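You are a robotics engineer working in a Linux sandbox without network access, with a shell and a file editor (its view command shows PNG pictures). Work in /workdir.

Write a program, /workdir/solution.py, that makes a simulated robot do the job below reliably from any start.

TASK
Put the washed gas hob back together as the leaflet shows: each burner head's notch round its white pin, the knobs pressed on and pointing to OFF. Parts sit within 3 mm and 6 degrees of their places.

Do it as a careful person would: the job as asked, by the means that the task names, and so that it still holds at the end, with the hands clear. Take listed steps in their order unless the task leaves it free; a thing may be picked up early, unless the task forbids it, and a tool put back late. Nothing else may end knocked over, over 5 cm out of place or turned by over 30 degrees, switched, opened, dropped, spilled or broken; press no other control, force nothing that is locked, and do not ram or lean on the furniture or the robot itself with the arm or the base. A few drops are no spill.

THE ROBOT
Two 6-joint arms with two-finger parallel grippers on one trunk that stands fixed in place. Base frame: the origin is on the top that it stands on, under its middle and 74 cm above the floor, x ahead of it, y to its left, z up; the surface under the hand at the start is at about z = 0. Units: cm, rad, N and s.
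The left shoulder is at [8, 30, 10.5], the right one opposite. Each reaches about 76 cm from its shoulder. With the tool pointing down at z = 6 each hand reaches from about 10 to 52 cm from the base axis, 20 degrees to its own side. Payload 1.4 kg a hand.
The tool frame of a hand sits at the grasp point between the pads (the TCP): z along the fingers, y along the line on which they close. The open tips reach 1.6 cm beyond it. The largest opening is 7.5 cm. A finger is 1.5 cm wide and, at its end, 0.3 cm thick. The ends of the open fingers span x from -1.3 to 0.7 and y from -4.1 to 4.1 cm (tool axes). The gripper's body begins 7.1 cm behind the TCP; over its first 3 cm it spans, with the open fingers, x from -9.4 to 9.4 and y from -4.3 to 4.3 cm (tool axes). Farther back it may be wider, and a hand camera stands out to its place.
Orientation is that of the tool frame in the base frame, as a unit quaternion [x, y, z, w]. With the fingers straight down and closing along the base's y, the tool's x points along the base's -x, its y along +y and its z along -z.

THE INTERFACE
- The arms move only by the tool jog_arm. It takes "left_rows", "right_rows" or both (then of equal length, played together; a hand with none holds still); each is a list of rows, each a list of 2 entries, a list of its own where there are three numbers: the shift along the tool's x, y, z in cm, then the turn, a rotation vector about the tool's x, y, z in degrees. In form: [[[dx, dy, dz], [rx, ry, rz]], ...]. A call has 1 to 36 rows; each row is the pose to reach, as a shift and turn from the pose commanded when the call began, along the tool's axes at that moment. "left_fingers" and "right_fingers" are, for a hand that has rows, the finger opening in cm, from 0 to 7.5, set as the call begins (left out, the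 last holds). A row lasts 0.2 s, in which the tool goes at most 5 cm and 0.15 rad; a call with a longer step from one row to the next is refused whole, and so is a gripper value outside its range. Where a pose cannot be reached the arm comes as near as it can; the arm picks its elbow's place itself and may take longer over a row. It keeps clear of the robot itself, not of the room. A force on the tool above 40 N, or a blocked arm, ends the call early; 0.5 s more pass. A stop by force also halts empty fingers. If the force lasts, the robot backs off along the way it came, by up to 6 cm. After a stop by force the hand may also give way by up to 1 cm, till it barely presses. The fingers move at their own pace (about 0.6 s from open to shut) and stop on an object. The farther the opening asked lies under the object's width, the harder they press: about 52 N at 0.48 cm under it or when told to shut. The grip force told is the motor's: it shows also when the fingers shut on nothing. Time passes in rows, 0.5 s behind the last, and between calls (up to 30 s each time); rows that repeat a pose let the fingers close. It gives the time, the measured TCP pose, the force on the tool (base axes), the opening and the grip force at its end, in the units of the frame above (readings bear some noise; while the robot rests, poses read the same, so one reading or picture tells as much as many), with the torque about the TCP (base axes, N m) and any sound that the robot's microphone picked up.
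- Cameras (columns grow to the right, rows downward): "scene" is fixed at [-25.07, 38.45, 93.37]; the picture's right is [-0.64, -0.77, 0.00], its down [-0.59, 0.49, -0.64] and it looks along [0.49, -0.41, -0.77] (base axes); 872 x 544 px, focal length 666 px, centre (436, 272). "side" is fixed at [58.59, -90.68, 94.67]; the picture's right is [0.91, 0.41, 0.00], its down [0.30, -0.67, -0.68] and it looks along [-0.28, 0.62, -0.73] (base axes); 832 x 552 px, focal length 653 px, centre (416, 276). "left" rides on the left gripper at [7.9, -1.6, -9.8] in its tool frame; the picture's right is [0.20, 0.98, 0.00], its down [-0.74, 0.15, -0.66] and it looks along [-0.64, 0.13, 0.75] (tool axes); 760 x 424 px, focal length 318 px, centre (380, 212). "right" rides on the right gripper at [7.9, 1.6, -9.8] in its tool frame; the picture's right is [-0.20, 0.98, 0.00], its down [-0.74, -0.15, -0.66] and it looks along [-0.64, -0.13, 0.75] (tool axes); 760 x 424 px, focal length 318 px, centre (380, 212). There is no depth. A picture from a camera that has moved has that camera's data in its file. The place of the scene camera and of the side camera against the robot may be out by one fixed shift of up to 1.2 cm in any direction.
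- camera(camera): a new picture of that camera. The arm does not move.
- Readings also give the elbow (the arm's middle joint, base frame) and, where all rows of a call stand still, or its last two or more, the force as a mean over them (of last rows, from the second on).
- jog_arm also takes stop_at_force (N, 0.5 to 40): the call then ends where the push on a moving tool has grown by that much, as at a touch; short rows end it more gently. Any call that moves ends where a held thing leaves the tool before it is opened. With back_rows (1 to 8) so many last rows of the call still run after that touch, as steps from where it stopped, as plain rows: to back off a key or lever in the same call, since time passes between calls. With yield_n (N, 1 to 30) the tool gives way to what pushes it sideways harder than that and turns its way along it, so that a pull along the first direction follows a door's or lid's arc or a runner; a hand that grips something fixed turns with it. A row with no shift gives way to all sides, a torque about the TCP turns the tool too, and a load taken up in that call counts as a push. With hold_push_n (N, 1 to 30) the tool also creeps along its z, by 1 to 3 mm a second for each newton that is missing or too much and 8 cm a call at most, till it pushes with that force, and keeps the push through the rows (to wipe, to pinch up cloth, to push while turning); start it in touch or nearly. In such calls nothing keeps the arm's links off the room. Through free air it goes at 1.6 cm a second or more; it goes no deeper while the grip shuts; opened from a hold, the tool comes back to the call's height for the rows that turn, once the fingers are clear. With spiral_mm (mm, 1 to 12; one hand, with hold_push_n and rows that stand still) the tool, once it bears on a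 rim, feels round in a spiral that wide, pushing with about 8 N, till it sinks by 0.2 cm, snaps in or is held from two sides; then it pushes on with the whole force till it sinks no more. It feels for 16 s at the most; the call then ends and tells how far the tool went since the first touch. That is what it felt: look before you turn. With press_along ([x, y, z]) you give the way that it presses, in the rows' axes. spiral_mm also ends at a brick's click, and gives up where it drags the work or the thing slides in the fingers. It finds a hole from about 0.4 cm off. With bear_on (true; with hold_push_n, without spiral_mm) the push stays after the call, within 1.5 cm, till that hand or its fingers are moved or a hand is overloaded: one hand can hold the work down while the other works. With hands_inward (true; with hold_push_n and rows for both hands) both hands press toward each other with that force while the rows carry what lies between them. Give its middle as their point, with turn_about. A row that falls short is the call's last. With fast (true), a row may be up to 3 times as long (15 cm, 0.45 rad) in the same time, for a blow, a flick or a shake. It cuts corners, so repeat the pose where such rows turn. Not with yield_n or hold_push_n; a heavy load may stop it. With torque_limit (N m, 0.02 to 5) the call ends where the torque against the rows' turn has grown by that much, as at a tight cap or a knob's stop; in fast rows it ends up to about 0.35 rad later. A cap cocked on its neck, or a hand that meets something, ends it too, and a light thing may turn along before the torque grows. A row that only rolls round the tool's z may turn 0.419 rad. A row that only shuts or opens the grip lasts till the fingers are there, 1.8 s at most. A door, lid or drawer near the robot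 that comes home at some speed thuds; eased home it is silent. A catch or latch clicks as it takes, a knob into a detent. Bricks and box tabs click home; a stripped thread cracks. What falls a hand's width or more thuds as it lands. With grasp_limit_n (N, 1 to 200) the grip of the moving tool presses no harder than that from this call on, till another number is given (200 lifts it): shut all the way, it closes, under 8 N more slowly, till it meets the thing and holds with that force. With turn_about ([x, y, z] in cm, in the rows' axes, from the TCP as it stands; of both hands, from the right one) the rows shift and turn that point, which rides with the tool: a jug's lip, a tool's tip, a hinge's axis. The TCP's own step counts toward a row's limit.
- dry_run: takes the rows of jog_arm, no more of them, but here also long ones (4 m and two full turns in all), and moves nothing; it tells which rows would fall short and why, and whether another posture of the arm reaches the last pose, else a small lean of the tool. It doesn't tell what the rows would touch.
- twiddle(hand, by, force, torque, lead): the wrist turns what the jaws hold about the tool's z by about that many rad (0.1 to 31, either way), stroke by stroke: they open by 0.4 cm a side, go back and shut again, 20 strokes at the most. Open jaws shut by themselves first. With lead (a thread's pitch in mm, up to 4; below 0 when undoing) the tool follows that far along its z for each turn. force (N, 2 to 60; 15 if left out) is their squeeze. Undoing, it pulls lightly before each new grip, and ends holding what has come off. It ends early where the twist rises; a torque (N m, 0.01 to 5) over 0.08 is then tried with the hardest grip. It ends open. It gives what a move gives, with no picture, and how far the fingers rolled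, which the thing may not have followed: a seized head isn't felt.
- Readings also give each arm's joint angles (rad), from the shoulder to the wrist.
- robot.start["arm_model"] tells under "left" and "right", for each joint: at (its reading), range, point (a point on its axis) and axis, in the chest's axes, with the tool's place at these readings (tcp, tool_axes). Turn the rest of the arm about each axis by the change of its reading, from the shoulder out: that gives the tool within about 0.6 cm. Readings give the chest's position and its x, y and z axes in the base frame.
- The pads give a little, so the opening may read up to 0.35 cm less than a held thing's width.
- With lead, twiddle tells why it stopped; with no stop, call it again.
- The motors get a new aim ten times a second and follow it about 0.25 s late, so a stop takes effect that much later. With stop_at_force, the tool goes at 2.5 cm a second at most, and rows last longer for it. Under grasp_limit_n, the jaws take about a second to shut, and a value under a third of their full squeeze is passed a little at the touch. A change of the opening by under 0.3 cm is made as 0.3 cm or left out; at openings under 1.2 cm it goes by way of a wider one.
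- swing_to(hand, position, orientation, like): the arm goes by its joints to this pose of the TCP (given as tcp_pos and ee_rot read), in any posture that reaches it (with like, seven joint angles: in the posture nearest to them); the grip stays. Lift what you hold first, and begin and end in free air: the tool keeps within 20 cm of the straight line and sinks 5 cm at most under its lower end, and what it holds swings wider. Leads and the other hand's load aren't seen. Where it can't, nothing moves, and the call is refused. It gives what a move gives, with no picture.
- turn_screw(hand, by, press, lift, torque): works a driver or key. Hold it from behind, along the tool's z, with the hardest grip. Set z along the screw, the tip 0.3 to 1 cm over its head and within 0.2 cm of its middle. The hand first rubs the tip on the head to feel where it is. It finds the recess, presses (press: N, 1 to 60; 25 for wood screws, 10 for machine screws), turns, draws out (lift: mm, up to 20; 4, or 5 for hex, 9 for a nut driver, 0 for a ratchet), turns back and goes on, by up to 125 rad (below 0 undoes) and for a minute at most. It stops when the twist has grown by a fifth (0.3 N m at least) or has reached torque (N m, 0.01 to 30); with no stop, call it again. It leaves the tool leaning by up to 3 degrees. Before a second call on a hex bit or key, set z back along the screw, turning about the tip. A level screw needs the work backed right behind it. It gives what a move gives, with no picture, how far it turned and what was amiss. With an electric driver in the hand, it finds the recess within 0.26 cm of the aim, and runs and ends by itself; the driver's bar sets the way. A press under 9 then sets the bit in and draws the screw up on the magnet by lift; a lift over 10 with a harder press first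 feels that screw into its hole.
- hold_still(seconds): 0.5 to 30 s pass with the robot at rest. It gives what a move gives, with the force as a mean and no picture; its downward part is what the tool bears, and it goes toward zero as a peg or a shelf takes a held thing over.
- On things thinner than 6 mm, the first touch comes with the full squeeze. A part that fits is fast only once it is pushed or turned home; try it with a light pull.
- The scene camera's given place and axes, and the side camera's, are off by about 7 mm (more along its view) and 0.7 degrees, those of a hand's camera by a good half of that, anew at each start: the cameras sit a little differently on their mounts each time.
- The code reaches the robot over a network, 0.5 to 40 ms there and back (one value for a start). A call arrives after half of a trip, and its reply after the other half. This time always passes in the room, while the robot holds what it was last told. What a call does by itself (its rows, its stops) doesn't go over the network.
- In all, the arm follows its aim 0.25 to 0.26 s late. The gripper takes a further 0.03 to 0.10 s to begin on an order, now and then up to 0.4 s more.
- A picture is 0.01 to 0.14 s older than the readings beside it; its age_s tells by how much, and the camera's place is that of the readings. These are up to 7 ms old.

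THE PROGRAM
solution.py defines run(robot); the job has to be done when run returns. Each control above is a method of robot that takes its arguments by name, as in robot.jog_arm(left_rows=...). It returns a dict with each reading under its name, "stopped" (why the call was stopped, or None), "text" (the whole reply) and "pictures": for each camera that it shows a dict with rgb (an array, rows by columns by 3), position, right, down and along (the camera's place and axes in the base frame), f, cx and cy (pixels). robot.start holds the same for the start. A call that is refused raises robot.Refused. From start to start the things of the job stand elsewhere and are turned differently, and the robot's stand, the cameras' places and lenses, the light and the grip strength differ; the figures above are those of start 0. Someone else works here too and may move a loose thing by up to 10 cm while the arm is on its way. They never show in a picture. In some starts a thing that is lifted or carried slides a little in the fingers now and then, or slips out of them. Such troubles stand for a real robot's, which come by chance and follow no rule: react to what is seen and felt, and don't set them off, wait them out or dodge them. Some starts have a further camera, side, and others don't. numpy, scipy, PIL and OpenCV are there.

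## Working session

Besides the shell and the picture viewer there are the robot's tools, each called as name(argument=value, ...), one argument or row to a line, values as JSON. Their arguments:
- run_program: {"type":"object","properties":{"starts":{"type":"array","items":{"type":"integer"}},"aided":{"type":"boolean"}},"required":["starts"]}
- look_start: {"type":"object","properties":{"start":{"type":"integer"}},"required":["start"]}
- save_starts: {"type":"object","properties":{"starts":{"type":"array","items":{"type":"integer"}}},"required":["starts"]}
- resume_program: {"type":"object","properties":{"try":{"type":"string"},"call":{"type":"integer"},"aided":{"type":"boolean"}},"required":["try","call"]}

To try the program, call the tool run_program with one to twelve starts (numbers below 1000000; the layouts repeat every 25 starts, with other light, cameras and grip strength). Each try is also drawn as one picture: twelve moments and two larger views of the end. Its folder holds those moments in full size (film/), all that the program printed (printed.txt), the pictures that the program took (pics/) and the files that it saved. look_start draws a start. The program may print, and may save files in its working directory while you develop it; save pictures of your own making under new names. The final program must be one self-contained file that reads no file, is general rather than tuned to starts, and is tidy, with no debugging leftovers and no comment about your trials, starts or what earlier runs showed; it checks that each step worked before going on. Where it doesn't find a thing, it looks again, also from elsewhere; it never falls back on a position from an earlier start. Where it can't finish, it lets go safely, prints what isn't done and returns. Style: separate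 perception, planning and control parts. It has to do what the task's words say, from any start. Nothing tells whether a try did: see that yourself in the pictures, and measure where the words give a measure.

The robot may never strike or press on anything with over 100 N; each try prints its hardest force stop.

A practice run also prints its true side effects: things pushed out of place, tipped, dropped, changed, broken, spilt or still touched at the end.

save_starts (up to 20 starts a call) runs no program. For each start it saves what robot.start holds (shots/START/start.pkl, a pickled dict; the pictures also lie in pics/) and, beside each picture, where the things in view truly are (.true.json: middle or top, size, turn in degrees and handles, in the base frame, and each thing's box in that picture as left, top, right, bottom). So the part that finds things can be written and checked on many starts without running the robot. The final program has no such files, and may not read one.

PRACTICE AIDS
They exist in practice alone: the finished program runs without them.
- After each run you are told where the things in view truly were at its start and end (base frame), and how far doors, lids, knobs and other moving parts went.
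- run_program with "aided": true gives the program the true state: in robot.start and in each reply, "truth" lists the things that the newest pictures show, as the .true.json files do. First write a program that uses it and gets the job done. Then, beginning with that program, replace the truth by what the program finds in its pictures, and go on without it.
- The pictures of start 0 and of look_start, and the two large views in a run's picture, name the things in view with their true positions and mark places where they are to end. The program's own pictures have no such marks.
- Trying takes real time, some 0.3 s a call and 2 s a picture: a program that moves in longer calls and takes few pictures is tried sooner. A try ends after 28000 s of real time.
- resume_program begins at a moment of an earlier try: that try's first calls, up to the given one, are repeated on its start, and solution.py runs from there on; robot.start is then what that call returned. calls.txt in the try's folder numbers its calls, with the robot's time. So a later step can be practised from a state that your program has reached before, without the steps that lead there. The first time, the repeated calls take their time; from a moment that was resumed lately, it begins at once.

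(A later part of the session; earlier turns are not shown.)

```bash
cd /workdir/dev; cat p7_plan.py
```

```text
# ======================================================================================
# Planning: clearances, paths, grasps and places to look from
# ======================================================================================

TALLEST = 6.3


def finger_spheres(opening):
    """Spheres (x, y, z, radius) in the tool's frame that outline both fingers."""
    levels, rows = np.array(FINGER_LEVELS[::-1]), []
    for z in (FINGER_TIP - 0.13, 0.2, -1.4, -3.3, -5.3):
        back, front, outer = (np.interp(z, levels[:, 0], levels[:, k]) for k in (1, 2, 4))
        rows += [(x, sign * (opening / 2 + outer - 0.13), z, 0.13)
                 for x in np.linspace(back + 0.13, front - 0.13, 3) for sign in (1, -1)]
    return np.array(rows)


def load_spheres(kind, held):
    """Spheres in the tool's frame that outline a held part."""
    a = np.linspace(0, 2 * np.pi, 16, endpoint=False)
    low = {"head": HEAD_BOTTOM, "cap": CAP_BOTTOM}.get(kind.family, 0)
    rings = ((kind.radius, low), (kind.radius, kind.height), (kind.radius / 2, 0))
    points = np.concatenate([np.c_[r * np.cos(a), r * np.sin(a), 0 * a + z] for r, z in rings])
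    return np.c_[apply(held, points), np.zeros(len(points))]


class Planner:
    """Plans for one arm among obstacles, each a shape with its pose."""

    PALM_SPHERES = np.array([(x, y, -9.4, 3.0) for x in (-7, -2) for y in (-3.5, 0, 3.5)]
                            + [(8.5, 1.2, -10.8, 3.1), (8.5, -1.2, -10.8, 3.1), (4, 0, -13, 2.4)])
    MARGIN = 2.0

    def __init__(self, arm, obstacles, opening=7.5, load=None):
        self.arm, self.obstacles, self.opening = arm, obstacles, opening
        self.load = np.zeros((0, 4)) if load is None else load_spheres(*load)
        self.spheres = np.r_[finger_spheres(opening), self.PALM_SPHERES, self.load]

    def distance(self, points):
        """From each point to the nearest obstacle or the table."""
        return np.min([points[..., 2]] + [shape.distance(T, points) for shape, T in self.obstacles], axis=0)

    def clearances(self, q):
        """How far the arm and its load stay from the obstacles, from the table and from the robot itself."""
        links, radii = link_spheres(self.arm.links(q))
        points = np.concatenate([carried(self.arm.tool(q), self.spheres), links], -2)
        radii = np.r_[self.spheres[:, 3], radii]
        return ((self.distance(points) - radii).min(-1), (points[..., 2] - radii).min(-1),
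                self.arm.leeway(q, self.opening, self.load))

    def rate(self, T, least=0.12):
        """What it costs to hold the tool at these poses: more the tighter it gets, and inf if it can't be done."""
        q, stretch = self.arm.solve(T)
        room = self.arm.room(q)
        able = (stretch > 0.7) & (room > 0.06)
        cost = np.full(able.shape, np.inf)
        if able.any():
            clear, height, own = self.clearances(q[able])
            clear = np.where(clear < height - 1e-6, clear, np.maximum(clear, 3))
            soft = 2 * np.exp(-clear / 0.6) + 6 * np.exp(-own / 0.8) + 2 * np.exp(-room[able] / 0.1)
            soft += 3 * np.exp(-stretch[able] / 2.5) + 0.05 * np.square(q[able][:, 4:]).sum(1)
            cost[able] = np.where((clear > least) & (height > 0.05) & (own > 0), soft, np.inf)
        return cost

    def _vias(self, start, goal):
        """Postures to pass through, each with what it costs: raised ones, and dearer ones strewn round both ends."""
        vias = []
        for like, out, up in itertools.product((start, goal, (start + goal) / 2), range(12, 37, 6), range(21, 38, 4)):
            shoulder, elbow, stretch = self.arm.bend(out, up)
            pitch = like[1:4].sum() - shoulder - elbow
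            kept = min(pitch, self.arm.high[3] - 0.1)
            if stretch > 2:
                vias.append([like[0], shoulder, elbow, kept, *like[4:], 0.02 * up + 2 * (pitch - kept)])
        strewn = np.random.default_rng(0).normal((0, -0.15, -0.1, 0, 0, 0), (0.15, 0.2, 0.2, 0.25, 0.2, 0.3), (40, 6))
        vias = np.r_[vias, np.c_[np.r_[start + strewn, goal + strewn], np.ones(80)]]
        vias = vias[(self.arm.room(vias[:, :6]) > 0.05) & (vias[:, 2] > -1.1)]
        return vias[:, :6], vias[:, 6]

    def path(self, start, goal):
        """Postures to pass through in straight joint moves, or None. It keeps low, yet above whatever may lie about."""
        ends = np.array([start, goal])
        tips, (clear, height, own) = self.arm.tool(ends)[:, :3, 3], self.clearances(ends)

        def allowed(q):
            offsets = self.arm.tool(q)[:, None, :3, 3] - tips
            away, aside = norm(offsets), np.maximum(norm(offsets[..., :2]) - 3, 0)
            needs = (np.minimum(self.MARGIN, (clear - 0.2 + 0.15 * away).min(1)),
                     np.minimum(TALLEST + 1, (height - 0.5 + 0.35 * aside).min(1)),
                     np.minimum(1.2, (own - 0.3 + 0.1 * away).min(1)))
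            return np.all(np.greater_equal(self.clearances(q), needs), axis=0)

        @functools.cache
        def free(i, j):
            return allowed(np.linspace(nodes[i], nodes[j], int(np.abs(nodes[j] - nodes[i]).max() / 0.035) + 2)).all()

        vias, tolls = self._vias(start, goal)
        usable = allowed(vias)
        nodes = np.r_[ends, vias[usable]]
        costs = norm((nodes[:, None] - nodes) * (1, 1, 1, 0.4, 0.3, 0.2)) + np.r_[0.1, 0.1, tolls[usable]]
        for _ in range(600):
            route, before = [1], dijkstra(costs, indices=0, return_predecessors=True)[1]
            if before[1] < 0:
                break
            while route[0]:
                route.insert(0, before[route[0]])
            blocked = [leg for leg in zip(route, route[1:]) if not free(*leg)]
            if not blocked:
                return nodes[route[1:]]
            costs[tuple(zip(*blocked))] = np.inf
        return None

    def lookouts(self):
        """Postures from which the hand's camera overlooks the table."""
        grid = itertools.product(range(-135, 136, 15), (17, 23, 30, 37, 45), (12, 17, 24), (-15, 0, 15, 30), range(-90, 91, 45))
        azimuth, out, z, lean, aside = np.array(list(grid), float).T
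        at = self.arm.base + np.c_[out * np.cos(rad(azimuth)), out * np.sin(rad(azimuth)), z]
        q, stretch = self.arm.solve(poses(at, tool_axes(rad(azimuth + aside), rad(lean))))
        q = q[(stretch > 3) & (self.arm.room(q) > 0.12)]
        clear, height, own = self.clearances(q)
        return q[(clear > 3.5) & (height > TALLEST + 3) & (own > 2)]


def prospect(cameras, points):
    """How well each of these hand camera poses shows each point, from 0 to 1, fingers allowed for."""
    sight = points - cameras[:, None, :3, 3]
    right, down, along = np.moveaxis(sight @ cameras[:, :3, :3], -1, 0)
    framed = (np.abs(right) < along) & (down > -0.58 * along) & (down < 0.55 * along)
    framed &= (down < 0.03 * along) | (np.abs(right) > 0.6 * along)
    return framed * np.clip((-sight[..., 2] / norm(sight) - 0.35) / 0.3, 0, 1) * np.minimum(1, 30 / norm(sight))


class Hold:
    """A way to hold a part: the tool's pose in the part's frame, and what speaks against it.

    The fingers shut across `heading` on the upright line through `at`, and reach down to the height `tip`.
    If they come `askew` to that, the part swings into line as they shut.
    """

    def __init__(self, at, heading, lean, tip, width, opening, cost, seats=True, askew=0.0):
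        axes = tool_axes(heading + askew, rad(lean))
        self.swing, self.away = flat(*at, 0, askew) @ flat(-at[0], -at[1]), UP
        corners = np.array([(x, 0, FINGER_TIP) for x in FINGER_LEVELS[0][1:3]]) @ axes.T
        contact = axes @ (0.07 + 0.35 * np.clip(lean / 20, -1, 1), 0, FINGER_TIP)
        self.tool = pose((at[0] - contact[0], at[1] - contact[1], tip - corners[:, 2].min()), axes)
        self.width, self.opening, self.cost = width, opening, cost + ((lean - 5) / 28) ** 2
        self.seating_cost = (max(0, lean - 25) / 10) ** 2 if seats else np.inf


def holds(kind):
    """All ways to hold a kind of part. The dearer ones open less, or take it higher, for where there is little room."""
    leans, family, R = range(-30, 41, 5), kind.family, kind.radius
    if family == "ring":
        return [Hold((0, side * (R - 0.12)), 0, lean, 0.55, 0.24, 2.2, 0) for side in (1, -1) for lean in leans]
    if family == "cap":
        return [Hold((0, 0), 0, lean, 0.62, 2 * R, min(7.5, 2 * R + gap), cost)
                for gap, cost in ((2, 0), (0.9, 1.5)) for lean in leans]
    if family == "head":
        return [Hold((0, 0), rad(180 + aside + back), lean, tip, 2 * R, min(7.5, 2 * R + gap),
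                     cost + (aside / 70) ** 2 + back / 180)
                for gap, tip, cost in ((2, 1.35, 0), (0.9, 1.75, 2)) for aside in range(-56, 57, 8) for back in (0, 180)
                for lean in leans]
    if family == "knob":
        ways = ((0, 1.7, 3.1, 0), (0, 2.0, 2.1, 1.5), (0.7, 2.0, 2.1, 3), (-0.7, 2.0, 2.1, 3))
        return ([Hold((along, 0), heading, lean, tip, 1.1, opening, cost)
                 for along, tip, opening, cost in ways for heading in (0, np.pi) for lean in leans]
                + [Hold((0, 0), rad(heading), lean, 0.4, 3.45, 5.2, 3, False) for heading in range(0, 360, 15) for lean in leans])
    return [Hold((out, 0), rad(back), lean, 4.9, 0.73, 2.8, (out - 3.2) / 2 + abs(askew) / 4 + (back == 0) / 4,
                 not askew, rad(askew))
            for out in (3.2, 5.2) for back in (0, 180) for askew in (0, -12, 12, -24, 24) for lean in range(-25, 61, 5)]


def symmetries(kind):
    """The turns about its axis that leave a part as it is."""
    return poses(np.zeros(3), turns(2, np.arange(0, 2 * np.pi - 1e-6, kind.period or rad(10))))


HOLDS = {kind: holds(kind) for kind in KINDS}


def rate_holds(arm, obstacles, kind, T, rise, chosen=None):
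    """For each hold of a part at T: the least cost of it there and `rise` above, and the part's pose that gives it."""
    options, frames = HOLDS[kind], T @ symmetries(kind)
    chosen = np.ones(len(options), bool) if chosen is None else chosen
    costs = np.full((len(options), len(frames)), np.inf)
    for opening in {hold.opening for hold in options}:
        rows = np.flatnonzero(chosen & [hold.opening == opening for hold in options])
        if len(rows):
            planner = Planner(arm, obstacles, opening)
            tools = frames @ np.array([options[i].tool for i in rows])[:, None]
            raised = poses(tools[..., :3, 3] + rise * T[:3, 2], tools[..., :3, :3])
            costs[rows] = planner.rate(tools) + planner.rate(raised)
    return costs.min(1), frames[costs.argmin(1)]


class Seat:
    """A part's place on the hob."""

    # For each family: the heights it is carried to and lined up at, that of the rim it has to pass, the one under
    # which it is in, and the degrees it is canted by on the way in (below 0 if it goes round the rim, not into it).
    ENTRIES = {"ring": (4.4, 1.1, 0.44, 0.25, -3), "head": (2.8, 1.7, 1.17, 0.3, 6), "cap": (2.4, 1.15, 0.66, 0.42, 6),
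               "support": (6.3, 2.4, 1.73, 0.5, -2.5), "knob": (2.8, 1.5, 1.0, 0.45, 0)}

    def __init__(self, name, kind, at, z=0.0, yaw=0.0):
        self.name, self.kind, self.pose = name, kind, flat(*at, z, rad(yaw))
        self.high, self.low, self.rim, self.entered, self.cant = self.ENTRIES[kind.family]

    def fits(self, off):
        """Whether a part that is off its place by this pose sits right. All but a support are centred by their seat."""
        return (norm(off[:2, 3]) < (0.22 if self.kind is SUPPORT else 0.3) and -0.35 < off[2, 3] < 0.22
                and tilt_of(off) < rad(2.4 if self.kind.radius > 5 else 4.5) and abs(yaw_of(off)) < rad(4))

    def settled(self, off):
        """Where in its seat a part most likely lies that is seen to be off it by this pose."""
        return flat(*off[:2, 3] * (0.8 if self.kind is SUPPORT else 0.3), 0, yaw_of(off))

    def way_in(self, heading):
        """Poses, from the seat, that work a part in though it is a few millimetres off.

        It comes down canted and to one side, so that its lower edge dips past the rim. It is drawn across till
        that edge meets the wall, which centres it, and is then righted.
        """
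        along = turn((0, 0, heading))[:, 0]
        stages = ((-0.3, self.low, 1), (-0.3, self.rim - 0.1, 1), (0.55, self.rim - 0.3, 1), (0.3, 0.1, 0.3), (0, -0.15, 0))
        return np.array([pose(aside * along + z * UP, turn(np.cross(UP, along) * rad(self.cant) * share))
                         for aside, z, share in stages])


STEPS = [[Seat(f"the {size} burner's spill ring", RING, at) for size, at in BURNERS.items()],
         *([Seat(f"the {size} burner head", HEADS[size], at, CUP_TOP - HEAD_BOTTOM, 180)] for size, at in BURNERS.items()),
         *([Seat(f"the {size} burner cap", CAPS[size], at, 3.07)] for size, at in BURNERS.items()),
         [Seat(f"the {size} burner's pan support", SUPPORT, at, yaw=45) for size, at in BURNERS.items()],
         [Seat(f"the {side} knob", KNOB, at, 0.27) for side, at in zip(("left", "right"), SPINDLES)]]
PICK_RISE = 4.0


def parked(hand):
    """The posture in which an arm waits, drawn in and turned outwards."""
    return np.array([rad(40) * np.sign(hand.nominal.base[1]), -0.7, 0.62, 1.35, 0, 0])


def obstacles(scene, hand, without=None):
    """What a hand has to keep clear of while the other arm waits."""
    waiting = [(scene.arm(other).body(parked(other)), np.eye(4)) for other in scene.hands.values() if other is not hand]
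    return scene.things(without) + waiting + [(LEAFLET, scene.hob.pose), (WALL, scene.hob.pose), (MAST, np.eye(4))]


def planner_for(scene, hand, opening=None, without=None):
    load = (hand.load, hand.held) if hand.load else None
    return Planner(scene.arm(hand), obstacles(scene, hand, without), hand.opening if opening is None else opening, load)


def outlooks(scene, hand):
    """Postures from which a hand overlooks the table, and its camera's poses there."""
    arm = scene.arm(hand)
    postures = Planner(arm, obstacles(scene, hand) + [(BACKDROP, scene.hob.pose)]).lookouts()
    return postures, arm.tool(postures) @ hand.mount


def exposure(scene, camera, part):
    """The share of a part's rim that nothing known hides from a camera."""
    a = np.linspace(0, 2 * np.pi, 12, endpoint=False)
    rays = apply(part.pose, np.c_[np.cos(a), np.sin(a), 0 * a] * part.kind.radius + 0.3 * UP) - camera[:3, 3]
    return np.all([shape.entry(T, camera[:3, 3], rays) > 1 for shape, T in scene.things(part)], axis=0).mean()


def close_looks(scene, part, busy):
    """Hands and postures to look at a part from close by, the best first. `busy` is the hand last in use."""
    grid = itertools.product(rad(range(0, 360, 20)), rad(range(-20, 51, 10)), (0, 3.5, 7, 11, 15), (9, 11.5, 15))
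    heading, lean, short, z = np.array(list(grid)).T
    middle, options = part.pose[:3, 3], []
    rim = middle + turns(2, rad(range(0, 360, 60)))[:, 0] * (part.kind.radius + 1)
    tools = poses(middle + np.c_[-short * np.cos(heading), -short * np.sin(heading), z], tool_axes(heading, lean))
    for hand in scene.hands.values():
        planner, cameras = planner_for(scene, hand, 7.5), tools @ hand.mount
        postures, worth = planner.arm.solve(tools)[0], prospect(cameras, np.r_[rim, [middle] * 3]).mean(1)
        costs = planner.rate(tools, least=1.5) + (hand is not busy) + 0.15 * norm(postures - hand.q)
        costs += np.where(worth > 0.3, 6 * (1 - worth) + 0.3 * norm(cameras[:, :3, 3] - middle), np.inf)
        options += [(costs[i] + 6 * (1 - exposure(scene, cameras[i], part)), hand, postures[i])
                    for i in np.argsort(costs)[:25] if np.isfinite(costs[i])]
    return [option[1:] for option in sorted(options, key=lambda option: option[0])]


class Grasp:
    """A plan to take a part that lies at `origin` with a hold, and to bring it to `goal`."""

    def __init__(self, hand, hold, origin, goal, cost):
        self.hand, self.hold, self.origin, self.goal, self.cost = hand, hold, origin, goal, cost


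def failure_costs(hand, tools, failed):
    """For each column of tool poses, a cost for being like those that have failed before."""
    unlike = [np.square((tools - T)[..., :3, :] * (2, 2, 2, 0.3)).sum((2, 3)) for other, T in failed if other is hand]
    return 3 * sum((np.exp(-each).sum(0) for each in unlike), np.zeros(tools.shape[1]))


class Ratings:
    """What all holds of a part cost for a hand, with the part at one place."""

    def __init__(self, scene, hand, part, T, rise, chosen=None):
        self.hand, self.holds = hand, HOLDS[part.kind]
        self.costs, self.frames = rate_holds(scene.arm(hand), obstacles(scene, hand, part), part.kind, T, rise, chosen)
        self.able = np.isfinite(self.costs)

    @classmethod
    def at_seat(cls, scene, hand, part, seat, chosen=None):
        ratings = cls(scene, hand, part, scene.hob.pose @ seat.pose, seat.high, chosen)
        ratings.costs += [hold.seating_cost for hold in ratings.holds]
        ratings.able = np.isfinite(ratings.costs)
        return ratings

    def best(self, count):
        """Marks the cheapest holds."""
        costs = self.costs + [hold.cost for hold in self.holds]
        return self.able & (costs <= np.sort(costs)[:count][-1])

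    def towards(self, there, failed=()):
        """The best grasp from here to there."""
        costs = self.costs + there.costs + [hold.cost for hold in self.holds]
        tools = np.array([self.frames, there.frames]) @ np.array([hold.tool for hold in self.holds])
        costs += failure_costs(self.hand, tools, failed)
        i = costs.argmin()
        return Grasp(self.hand, self.holds[i], self.frames[i], there.frames[i], costs[i])


def plan_direct(scene, part, seats, busy, failed):
    """The best grasp that brings a part straight to one of the seats, and that seat."""
    options = []
    for hand in scene.hands.values():
        here = Ratings(scene, hand, part, part.pose, PICK_RISE)
        for seat in seats:
            options.append((here.towards(Ratings.at_seat(scene, hand, part, seat, here.able), failed), seat))
    return min(options, key=lambda option: option[0].cost + 0.4 * (option[0].hand is not busy))


def free_spots(scene, kind, hands, near, without=None, margin=2.5):
    """Bare spots on the table that these hands reach at ease, the best first."""
    spots = np.array(list(itertools.product(np.arange(14, 50, 3.0), np.arange(-60, 61, 3.0), [0.5])))
    room = np.min([shape.distance(T, spots) for shape, T in obstacles(scene, hands[0], without)], axis=0) - kind.radius
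    strain = np.mean([np.square((norm(spots - hand.nominal.base) - 31) / 7) for hand in hands], axis=0)
    rank = np.where((room > margin) & scene.on_table(spots - (kind.radius + margin) * scene.hob.pose[:3, 0]),
                    strain + 6 / np.maximum(room, 1) + norm(spots - near) / 30, np.inf)
    while np.isfinite(rank.min()):
        spot, bare = spots[rank.argmin()], scene.is_bare(spots[rank.argmin()], kind.radius + 1.5)
        rank[norm(spots - spot) < (7 if bare else 1)] = np.inf
        if bare:
            yield spot


def plan_relays(scene, part, seat, failed):
    """Grasps that bring a part to a spot on the table from which it can go to its seat, each with the cost of both."""
    kind, hands = part.kind, list(scene.hands.values())
    takes = [Ratings(scene, hand, part, part.pose, PICK_RISE) for hand in hands]
    sets = [Ratings.at_seat(scene, hand, part, seat) for hand in hands]
    first, last = (min(ratings, key=lambda each: each.costs.min()) for ratings in (takes, sets))
    for spot in itertools.islice(free_spots(scene, kind, [first.hand, last.hand], part.pose[:3, 3], part), 8):
        options = []
        for yaw in np.arange(0, kind.period or 1e-3, rad(30)):
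            T = flat(*spot[:2], 0, yaw)
            there = first.towards(Ratings(scene, first.hand, part, T, PICK_RISE, first.best(60)), failed)
            onward = Ratings(scene, last.hand, part, T, PICK_RISE, last.best(60)).towards(last)
            options.append((there, there.cost + onward.cost))
        grasp, cost = min(options, key=lambda option: option[1])
        if np.isfinite(cost):
            yield grasp, cost


def toppled_holds(part):
    """Ways to hold a toppled part round its waist, the fingers shutting along a level line, each with its lean."""
    kind, T = part.kind, part.pose
    (x, y, z), width = apply(T, kind.waist), 2 * kind.radius - 0.05
    across = np.arctan2(T[1, 2], T[0, 2]) + rad(range(0, 360, 20 if tilt_of(T) > rad(165) else 180))
    for heading, lean in itertools.product(across, range(-45, 46, 5)):
        hold = Hold((x, y), heading, lean, max(0.17, z - 0.9), width, min(7.5, width + 2), 0)
        hold.tool, hold.away, hold.cost = inv(T) @ hold.tool, T[2, :3], (lean / 28) ** 2
        yield hold


def plan_righting(scene, part, hand, failed):
    """The best grasp that turns a toppled part as far upright as the hand can, and lets it go low over a bare spot."""
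    kind, options = part.kind, list(toppled_holds(part))
    planner = Planner(scene.arm(hand), obstacles(scene, hand, part), options[0].opening)
    tools = part.pose @ np.array([hold.tool for hold in options])
    costs = planner.rate(tools) + planner.rate(poses(tools[:, :3, 3] + PICK_RISE * UP, tools[:, :3, :3]))
    costs += [hold.cost for hold in options] + failure_costs(hand, tools[None], failed)
    turnings = []
    for i, lean in itertools.product(np.flatnonzero(np.isfinite(costs)), range(-70, 71, 5)):
        T = kind.lying(tool_axes(0, rad(lean)) @ options[i].tool[:3, :3].T)
        fall = max(0.15, 0.5 - (carried(T @ options[i].tool, planner.spheres)[:, 2] - planner.spheres[:, 3]).min())
        tilt = np.degrees(tilt_of(T))
        turnings.append((costs[i] + tilt / 6 + 8 * (tilt > 80) + 1.5 * fall + (lean / 40) ** 2, i, shifted(T, fall * UP)))
    frames = np.array([flat(*spot[:2], 0, rad(yaw)) for yaw in range(0, 360, 15)
                       for spot in itertools.islice(free_spots(scene, kind, [hand], part.pose[:3, 3], part, 4), 3)])
    best = Grasp(hand, None, None, None, np.inf)
    for cost, i, T in sorted(turnings, key=lambda each: each[0])[:150] if len(frames) else ():
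        if cost < best.cost:
            tools = frames @ T @ options[i].tool
            total = cost + planner.rate(tools) + planner.rate(poses(tools[:, :3, 3] + PICK_RISE * UP, tools[:, :3, :3]))
            best = min(best, Grasp(hand, options[i], part.pose, frames[total.argmin()] @ T, total.min()),
                       key=lambda grasp: grasp.cost)
    return best


def like(period, T, planned):
    """The pose T of a part, turned about its axis by whole periods (by anything if 0) to be nearest the planned one."""
    extra = yaw_of(inv(planned) @ T)
    return T @ flat(0, 0, 0, (wrap(extra, period) if period else 0) - extra)
```

```bash
cd /workdir/dev; cat p9_job.py
```

```text
# ======================================================================================
# The job
# ======================================================================================


class Job:
    """Finds the hob, then fetches and seats the parts in the leaflet's order."""

    SETBACKS = 20
    SURE = 0.66

    def __init__(self, robot):
        self.robot, self.scene = robot, Scene()
        for side in ("left", "right"):
            self.scene.add_hand(Hand(robot, side))
        self.hands = list(self.scene.hands.values())
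        self.fixed = [name for name in robot.start["pictures"] if name not in self.scene.hands]
        self.open_seats = [seat for step in STEPS for seat in step]
        self.busy, self.acquainted, self.failed, self.taken_from = None, [], [], None
        self.ground, self.covered, self.lost, self.lost_at = None, None, None, None

    # ---- Looking and moving

    def look(self, name):
        hand = self.scene.hands.get(name)
        return self.scene.view(name, hand.picture() if hand else self.robot.camera(camera=name)["pictures"][name])

    def reach(self, hand, posture, fingers=None):
        """Takes an arm to a posture, round all that is in the way. False if there is no such way."""
        planner = planner_for(self.scene, hand, max(hand.opening, fingers or 0))
        path = planner.path(hand.commanded(), posture)
        if path is None or not hand.can_follow(path):
            return False
        hand.bias /= 2
        hand.follow(path, 0.65 if hand.load else 0.92, fingers)
        return True

    def move(self, hand, posture, fingers=None):
        if not self.reach(hand, posture, fingers):
            raise Mishap(f"the {hand.side} arm finds no free way")

    def rise(self, hand, height):
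        """Lifts the tool straight up, by less if the arm doesn't reach so high."""
        arm = self.scene.arm(hand)
        for share in (1, 0.7, 0.4):
            goal = shifted(arm.tool(hand.q), share * height * UP)
            q, stretch = arm.solve(goal)
            if stretch > 0.1 and arm.room(q) > 0:
                return hand.follow(hand.line(arm, [goal], 1.5), 0.35)

    def park(self, hand):
        if norm(hand.q - parked(hand)) > 0.1:
            self.move(hand, parked(hand))

    def engage(self, hand):
        """Makes a hand the one in use. The first time, it learns its arm's errors from looks at the hob."""
        for other in self.hands:
            if other is not hand:
                self.park(other)
        self.busy = hand
        if hand not in self.acquainted:
            self.acquainted.append(hand)
            postures, cameras = outlooks(self.scene, hand)
            corners = [(x, y, 0) for x in np.linspace(-11, 11, 4) for y in np.linspace(-17, 17, 5)]
            worth = prospect(cameras, apply(self.scene.hob.pose, corners)).mean(1)
            for roll in (-0.8, 0.8, 0):
                if self.reach(hand, postures[np.argmax(worth - 0.3 * np.abs(postures[:, 5] - roll))], 7.5):
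                    self.scene.sight_hob(self.look(hand.side))

    # ---- Finding things

    def prepare(self):
        """Draws the arms in, finds how the hands' cameras sit, and finds the hob and the parts."""
        for hand in self.hands:
            hand.follow([np.r_[hand.q[0], parked(hand)[1:]]])
            views = []
            for opening in (3.0, 7.5):
                hand.grip(opening)
                views.append(self.look(hand.side))
            mount = fit_mount(views)
            hand.mount = hand.mount if mount is None else mount
        for azimuth in (0, 40, -40):
            for hand in self.hands if azimuth else ():
                hand.follow([np.r_[rad(azimuth), parked(hand)[1:]]])
            for name in self.fixed + list(self.scene.hands):
                if not self.scene.hob:
                    self.scene.find_hob(self.look(name))
            if self.scene.hob:
                break
        else:
            raise Mishap("the hob is nowhere to be seen")
        grid = np.array(list(itertools.product(np.arange(TABLE_FRONT + 1, 33, 3.0), np.arange(-63, 64, 3.0), [1 - HOB_TOP])))
        on_hob = np.all(np.abs(grid[:, :2]) < HOB_HALF, axis=1)
        self.ground = apply(self.scene.hob.pose, grid + np.outer(on_hob, HOB_TOP * UP))
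        self.ground = self.ground[on_hob | self.scene.on_table(self.ground)]
        self.covered = 1.0 * (self.ground[:, 2] > HOB_TOP)
        self.overview()
        self.survey(self.missing, 8)

    def missing(self):
        """The kinds of which fewer parts have been found than are still needed."""
        return [kind for kind in KINDS
                if len(self.scene.parts(kind, self.SURE)) < sum(seat.kind is kind for seat in self.open_seats)]

    def comb(self, view):
        """Searches a view for the parts that are missing, and notes how much of the table it shows."""
        scene = self.scene
        scene.sight_hob(view)
        scene.search(view, self.missing())
        if self.lost in self.missing():
            scene.search_astray(view, self.lost, self.lost_at)
        scene.keep(view)
        points = apply(inv(scene.camera(view)), self.ground)
        shown = view.in_sight(points, scene.hiding(view)) * np.minimum(1, view.f / norm(points) / 10.5)
        self.covered = np.maximum(self.covered, shown)

    def overview(self):
        for hand in self.hands:
            self.park(hand)
        for name in self.fixed:
            self.comb(self.look(name))

    def survey(self, needed, looks):
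        """Looks over the table with the hands' cameras for as long as `needed`, first where least has been seen."""
        if not needed():
            return
        near, spread = (self.scene.hob.pose[:3, 3], 50) if self.lost is None else (self.lost_at, 16)
        weights = 0.03 + np.exp(-np.square(norm(self.ground - near) / spread))
        options = {hand: outlooks(self.scene, hand) for hand in self.hands}
        worth = {hand: prospect(cameras, self.ground) for hand, (_, cameras) in options.items()}
        for _ in range(looks):
            gains = {hand: np.maximum(worth[hand] - self.covered, 0) @ weights * (1.5 if hand is self.busy else 1)
                     for hand in self.hands}
            hand = max(gains, key=lambda each: gains[each].max())
            postures, best = options[hand][0], gains[hand].argmax()
            worth[hand][norm(postures - postures[best]) < 0.5] = 0
            self.engage(hand)
            if self.reach(hand, postures[best], 7.5):
                self.comb(self.look(hand.side))
            if not needed():
                return

    def lose(self, kind, at, fallen=True):
        """A part has fallen or isn't where it was: the table and the hob round there have to be looked over again."""
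        self.lost, self.lost_at = kind, at * (1, 1, 0)
        self.scene.fallen |= {kind} if fallen else set()
        self.covered[norm(self.ground - self.lost_at) < 25] = 0

    def watch(self, hand, part):
        """Takes a close look at a part."""
        view = self.look(hand.side)
        sighting = self.scene.sight_part(view, part)
        if sighting is None:
            self.lose(part.kind, part.pose[:3, 3], fallen=False)
            self.scene.dismiss(part)
            self.comb(view)
            raise Mishap(f"the {part.kind.name} isn't where it was")
        return sighting

    def locate(self, kind):
        """A part of this kind whose place and turn are known from close by."""
        scene = self.scene
        if self.lost is kind:
            self.survey(lambda: kind in self.missing(), 5)
        if not scene.parts(kind, self.SURE):
            self.covered[:] = 0
            self.overview()
            self.survey(lambda: not scene.parts(kind, self.SURE), 10)
        if not scene.parts(kind):
            raise Mishap(f"no {kind.name} is to be seen")
        part = scene.parts(kind)[0]
        for hand, posture in () if part.examined else close_looks(scene, part, self.busy)[:30:5]:
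            self.engage(hand)
            if self.reach(hand, posture, 7.5):
                self.watch(hand, part)
            if part.examined:
                break
        if not part.examined:
            scene.dismiss(part)
            raise Mishap(f"what looked like a {kind.name} is out of reach")
        return part

    # ---- Handling parts

    def pick(self, grasp, part):
        """Takes up a part, looking before each move."""
        scene, hand, hold = self.scene, grasp.hand, grasp.hold
        self.engage(hand)
        self.failed.append((hand, grasp.origin @ hold.tool))
        self.move(hand, scene.arm(hand).solve(grasp.origin @ pose(PICK_RISE * hold.away) @ hold.tool)[0], hold.opening)
        period = 0 if part.toppled else part.kind.period
        for level in (1.8 if hold.opening - hold.width < 1.5 else 0, 0, 0, 0):
            seen = self.watch(hand, part).pose
            at = like(period, seen, grasp.origin)
            moved = twist(inv(grasp.origin) @ at)
            if norm(moved[:3]) > 2 or norm(moved[3:]) > rad(15):
                self.failed.pop()
                raise Mishap(f"the {part.kind.name} has moved")
            arm, goal, away = scene.arm(hand), at @ hold.tool, at[:3, :3] @ hold.away
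            off = (arm.tool(hand.q) - goal)[:3, 3]
            if norm(off) < 0.2:
                break
            hand.glide(arm, *(shifted(goal, height * away) for height in (max(off @ away, level), level)))
        hand.grip(0)
        if not max(0.12, hold.width - 0.6) < hand.opening < hold.width + 0.45:
            hand.grip(hold.opening)
            raise Mishap(f"the fingers didn't shut on the {part.kind.name}")
        scene.remove(part)
        self.taken_from = flat(*at[:2, 3], 0, yaw_of(at))
        hand.load, hand.hold = part.kind, hold
        hand.held = inv(arm.tool(hand.q)) @ like(part.kind.period, seen, at) @ hold.swing
        hand.play(hand.commanded()[None])
        self.rise(hand, PICK_RISE)
        self.check_load(hand, self.look(hand.side))

    def check_load(self, hand, view):
        """Sees how the part sits in the fingers now."""
        held = self.scene.sight_load(view) if hand.is_holding() else None
        if held is None:
            raise Mishap(f"the {hand.load.name} isn't seen in the fingers")
        hand.held = held

    def gauge(self, hand, place):
        """Looks at the hob and the held part. Gives the tool's pose that has the part at `place`, and how far off it is."""
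        view = self.look(hand.side)
        sighting = self.scene.sight_hob(view)
        self.check_load(hand, view)
        if sighting is None:
            raise Mishap("the hob doesn't show well")
        return sighting.pose @ place @ inv(hand.held), twist(inv(sighting.seen @ place) @ inv(hand.mount) @ hand.held)

    def bring(self, hand, frames, rise):
        """Carries the held part to above that one of these poses which suits the hand best, and returns it."""
        tools = frames @ inv(hand.held)
        raised = poses(tools[:, :3, 3] + rise * UP, tools[:, :3, :3])
        planner = Planner(self.scene.arm(hand), obstacles(self.scene, hand), hand.opening + 1)
        costs = planner.rate(tools, -0.2) + planner.rate(raised, -0.2)
        for i in np.argsort(costs)[:9]:
            if np.isfinite(costs[i]) and self.reach(hand, planner.arm.solve(raised[i])[0]):
                return frames[i]
        raise Mishap(f"the {hand.load.name} can't be put there as it is held")

    def line_up(self, hand, place, level, within):
        """Brings the held part to `level` over its place on the hob. Returns the tool's pose that will seat it."""
        for count in range(5):
            goal, off = self.gauge(hand, place)
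            if norm(off[:2]) < within + 0.03 * count and off[2] < level + 0.4 and norm(off[3:]) < rad(2):
                break
            hand.glide(self.scene.arm(hand), shifted(goal, max(off[2], level) * UP), shifted(goal, level * UP))
        return goal

    def insert(self, hand, seat):
        """Works the held part into its seat and sees that it went in. If not, it tries from another side."""
        scene, tried = self.scene, np.zeros(8)
        place = inv(scene.hob.pose) @ self.bring(hand, scene.hob.pose @ seat.pose @ symmetries(seat.kind), seat.high)
        for attempt in range(4):
            straight = not seat.cant and attempt < 2
            goal = self.line_up(hand, place, seat.low, 0.1 if straight else 0.17)
            ways = goal @ hand.held @ np.array([seat.way_in(a) for a in rad(range(0, 360, 45))]) @ inv(hand.held)
            costs = Planner(scene.arm(hand), obstacles(scene, hand), hand.opening).rate(ways[:, 1], -0.5) + tried
            tried += np.roll([2, 1, 0, 0, 0, 0, 0, 1], costs.argmin())
            way = ways[costs.argmin()]
            if straight or np.isinf(costs.min()):
                way = [shifted(goal, seat.low * UP), way[-1]]
            hand.bear_down(scene.arm(hand), way, (goal @ hand.held)[2, 3] + seat.rim)
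            off = self.gauge(hand, place)[1]
            if off[2] < seat.entered and seat.kind is SUPPORT:
                off = self.centre(hand, place, off)
            if off[2] < seat.entered and seat.fits(from_twist(off * (1, 1, 0, 0, 0, 1))):
                return place
            self.rise(hand, seat.low - off[2])
        raise Mishap(f"{seat.name} doesn't go in")

    def centre(self, hand, place, off):
        """Shifts a part that has play in its seat to the middle of it, allowing for how it slides as it is set down."""
        allowance = -0.4 * off[:3] * (1, 1, 0)
        for count in range(4):
            if norm(off[:2]) < 0.1 + 0.02 * count:
                break
            goal = self.line_up(hand, place @ pose(allowance), 0.45, 0.08)
            hand.bear_down(self.scene.arm(hand), [shifted(goal, -0.1 * UP)], (goal @ hand.held)[2, 3])
            off = self.gauge(hand, place)[1]
            allowance = np.clip(allowance - 0.6 * off[:3] * (1, 1, 0), -0.2, 0.2)
        return off

    def press_home(self, hand, seat, place):
        """Presses a knob on, harder each time, till it snaps home and stays there under a light pull."""
        for force in (19, 25, 31):
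            if "snap" in hand.press(force) or force > 30:
                if "pop" not in hand.press(-4) and self.gauge(hand, place)[1][2] < 0.2:
                    return
        raise Mishap(f"{seat.name} doesn't go home")

    def release(self, hand):
        """Lets go of a part that rests on something, and rises clear of it."""
        kind, hand.load, hand.bias = hand.load, None, np.zeros(6)
        hand.shake(hand.q[None])
        hand.grip(hand.hold.opening)
        self.rise(hand, PICK_RISE)
        return kind

    def put_down(self, hand, frames):
        """Sets the held part on the table, at one of these poses."""
        spot = self.bring(hand, frames, PICK_RISE)
        self.check_load(hand, self.look(hand.side))
        hand.bear_down(self.scene.arm(hand), [shifted(spot, -0.2 * UP) @ inv(hand.held)], spot[2, 3])
        self.scene.add(self.release(hand), spot)

    def set_upright(self, part):
        """Takes up a toppled part, turns it as far upright as the hand can, and lets it go just over the table."""
        grasp = min((plan_righting(self.scene, part, hand, self.failed) for hand in self.hands), key=lambda each: each.cost)
        if np.isinf(grasp.cost):
            part.examined = False
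            raise Mishap(f"there is no way to set the {part.kind.name} upright")
        hand, tool = grasp.hand, grasp.goal @ grasp.hold.tool
        self.pick(grasp, part)
        self.bring(hand, (tool @ hand.held)[None], PICK_RISE)
        hand.glide(self.scene.arm(hand), tool)
        hand.grip(grasp.hold.opening)
        self.lose(self.release(hand), grasp.goal[:3, 3])
        self.comb(self.look(hand.side))

    def inspect(self, hand, seat, place):
        """Where on the hob the part lies that is to be at `place`; None if this look doesn't tell."""
        scene, view = self.scene, self.look(hand.side)
        hob = scene.sight_hob(view, [(seat.kind.shape, inv(scene.camera(view)) @ scene.hob.pose @ place)])
        if hob is None:
            return None
        snug, free = (measure(view, seat.kind, hob.seen @ place, across, angle, scene.hiding(view))
                      for across, angle in ((0.08, rad(1.2)), (0.4, rad(6))))
        sighting = snug if snug.score > free.score - 0.06 else free
        return inv(hob.seen) @ sighting.seen if sighting.score > 0.4 else None

    def confirm(self, hand, seat, place):
        """Sees whether the part that was let go sits right. If it doesn't, it counts as loose again."""
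        scene = self.scene
        found = self.inspect(hand, seat, place)
        if found is None or not seat.fits(inv(place) @ found):
            part = scene.add(seat.kind, scene.hob.pose @ (place if found is None else found), astray=True)
            posture = next((posture for each, posture in close_looks(scene, part, hand) if each is hand), None)
            if posture is not None and self.reach(hand, posture, 7.5):
                scene.remove(part)
                found = self.inspect(hand, seat, place)
                part = scene.add(seat.kind, scene.hob.pose @ (place if found is None else found), astray=True)
            if found is None or not seat.fits(inv(place) @ found):
                raise Mishap(f"{seat.name} doesn't sit right")
            scene.remove(part)
        scene.placed.append((seat.kind.shape, place @ seat.settled(inv(place) @ found)))
        self.open_seats.remove(seat)
        self.failed.clear()
        self.lost = self.lost if self.lost in self.missing() else None

    def serve(self, seats):
        """Brings one part a stage nearer to one of these seats."""
        part = self.locate(seats[0].kind)
        if part.toppled:
            return self.set_upright(part)
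        grasp, seat = plan_direct(self.scene, part, seats, self.busy, self.failed)
        for relay, cost in plan_relays(self.scene, part, seat, self.failed) if grasp.cost > 7 else ():
            if cost + 3 < grasp.cost:
                self.pick(relay, part)
                return self.put_down(relay.hand, relay.goal @ symmetries(part.kind))
        if np.isinf(grasp.cost):
            part.examined = False
            raise Mishap(f"there is no way to bring the {part.kind.name} to its place")
        self.pick(grasp, part)
        self.failed.append((grasp.hand, grasp.goal @ grasp.hold.tool))
        place = self.insert(grasp.hand, seat)
        if seat.kind is KNOB:
            self.press_home(grasp.hand, seat, place)
        self.release(grasp.hand)
        self.confirm(grasp.hand, seat, place)

    # ---- When things go wrong

    def recover(self, hand):
        """Lifts the hand clear. What it still holds is laid on the table, and what it has dropped is looked for."""
        scene, tool = self.scene, self.scene.arm(hand).tool(hand.q)
        dropped = hand.load and not hand.is_holding()
        if dropped:
            self.lose(hand.load, (tool @ hand.held)[:3, 3])
            hand.load = None
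        if planner_for(scene, hand).clearances(hand.q[None])[0] < 3:
            self.rise(hand, 6 if hand.load else PICK_RISE)
        if dropped:
            hand.grip(7.5)
            self.comb(self.look(hand.side))
        if hand.load:
            spots = itertools.islice(free_spots(scene, hand.load, [hand], tool[:3, 3]), 10)
            frames = [flat(*spot[:2], 0, rad(yaw)) for spot in spots for yaw in range(0, 360, 20)]
            self.put_down(hand, np.array(frames + [self.taken_from]))

    def let_go(self, hand):
        """Lowers the held part straight down onto whatever is under it, and lets it go."""
        planner = planner_for(self.scene, hand)
        tools = np.array([shifted(planner.arm.tool(hand.q), -depth * UP) for depth in np.arange(0, 40, 0.3)])
        goal = tools[np.argmin(planner.clearances(planner.arm.solve(tools)[0])[0] > 0.3)]
        with contextlib.suppress(Mishap):
            hand.follow(hand.line(planner.arm, [goal], 1.5), 0.3)
        at = (planner.arm.tool(hand.q) @ hand.held)[:3, 3]
        self.lose(self.release(hand), at)

    def work(self):
        """Goes through the leaflet's steps. A step that fails is tried again, in another way if there is one."""
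        self.prepare()
        for step in STEPS:
            setbacks = 0
            while seats := [seat for seat in step if seat in self.open_seats]:
                try:
                    self.serve(seats)
                except Mishap as mishap:
                    setbacks += 1
                    if setbacks > self.SETBACKS:
                        raise
                    print(f"Trying again: {mishap}.")
                    self.free_hand()

    def free_hand(self):
        """Leaves the hand in use empty and clear of things."""
        for remedy in (self.recover, self.recover, self.let_go, self.let_go) if self.busy else ():
            with contextlib.suppress(Mishap):
                if remedy == self.recover or self.busy.load:
                    remedy(self.busy)
                return

    def finish(self):
        """Draws both arms back, and says what isn't done."""
        self.free_hand()
        for hand in self.hands if self.scene.hob else ():
            with contextlib.suppress(Mishap):
                self.park(hand)
        for seat in self.open_seats:
            print(f"Not done: {seat.name} isn't in its place.")


def run(robot):
    job = Job(robot)
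    try:
        job.work()
    except Mishap as mishap:
        print(f"Giving up: {mishap}.")
    job.finish()
```

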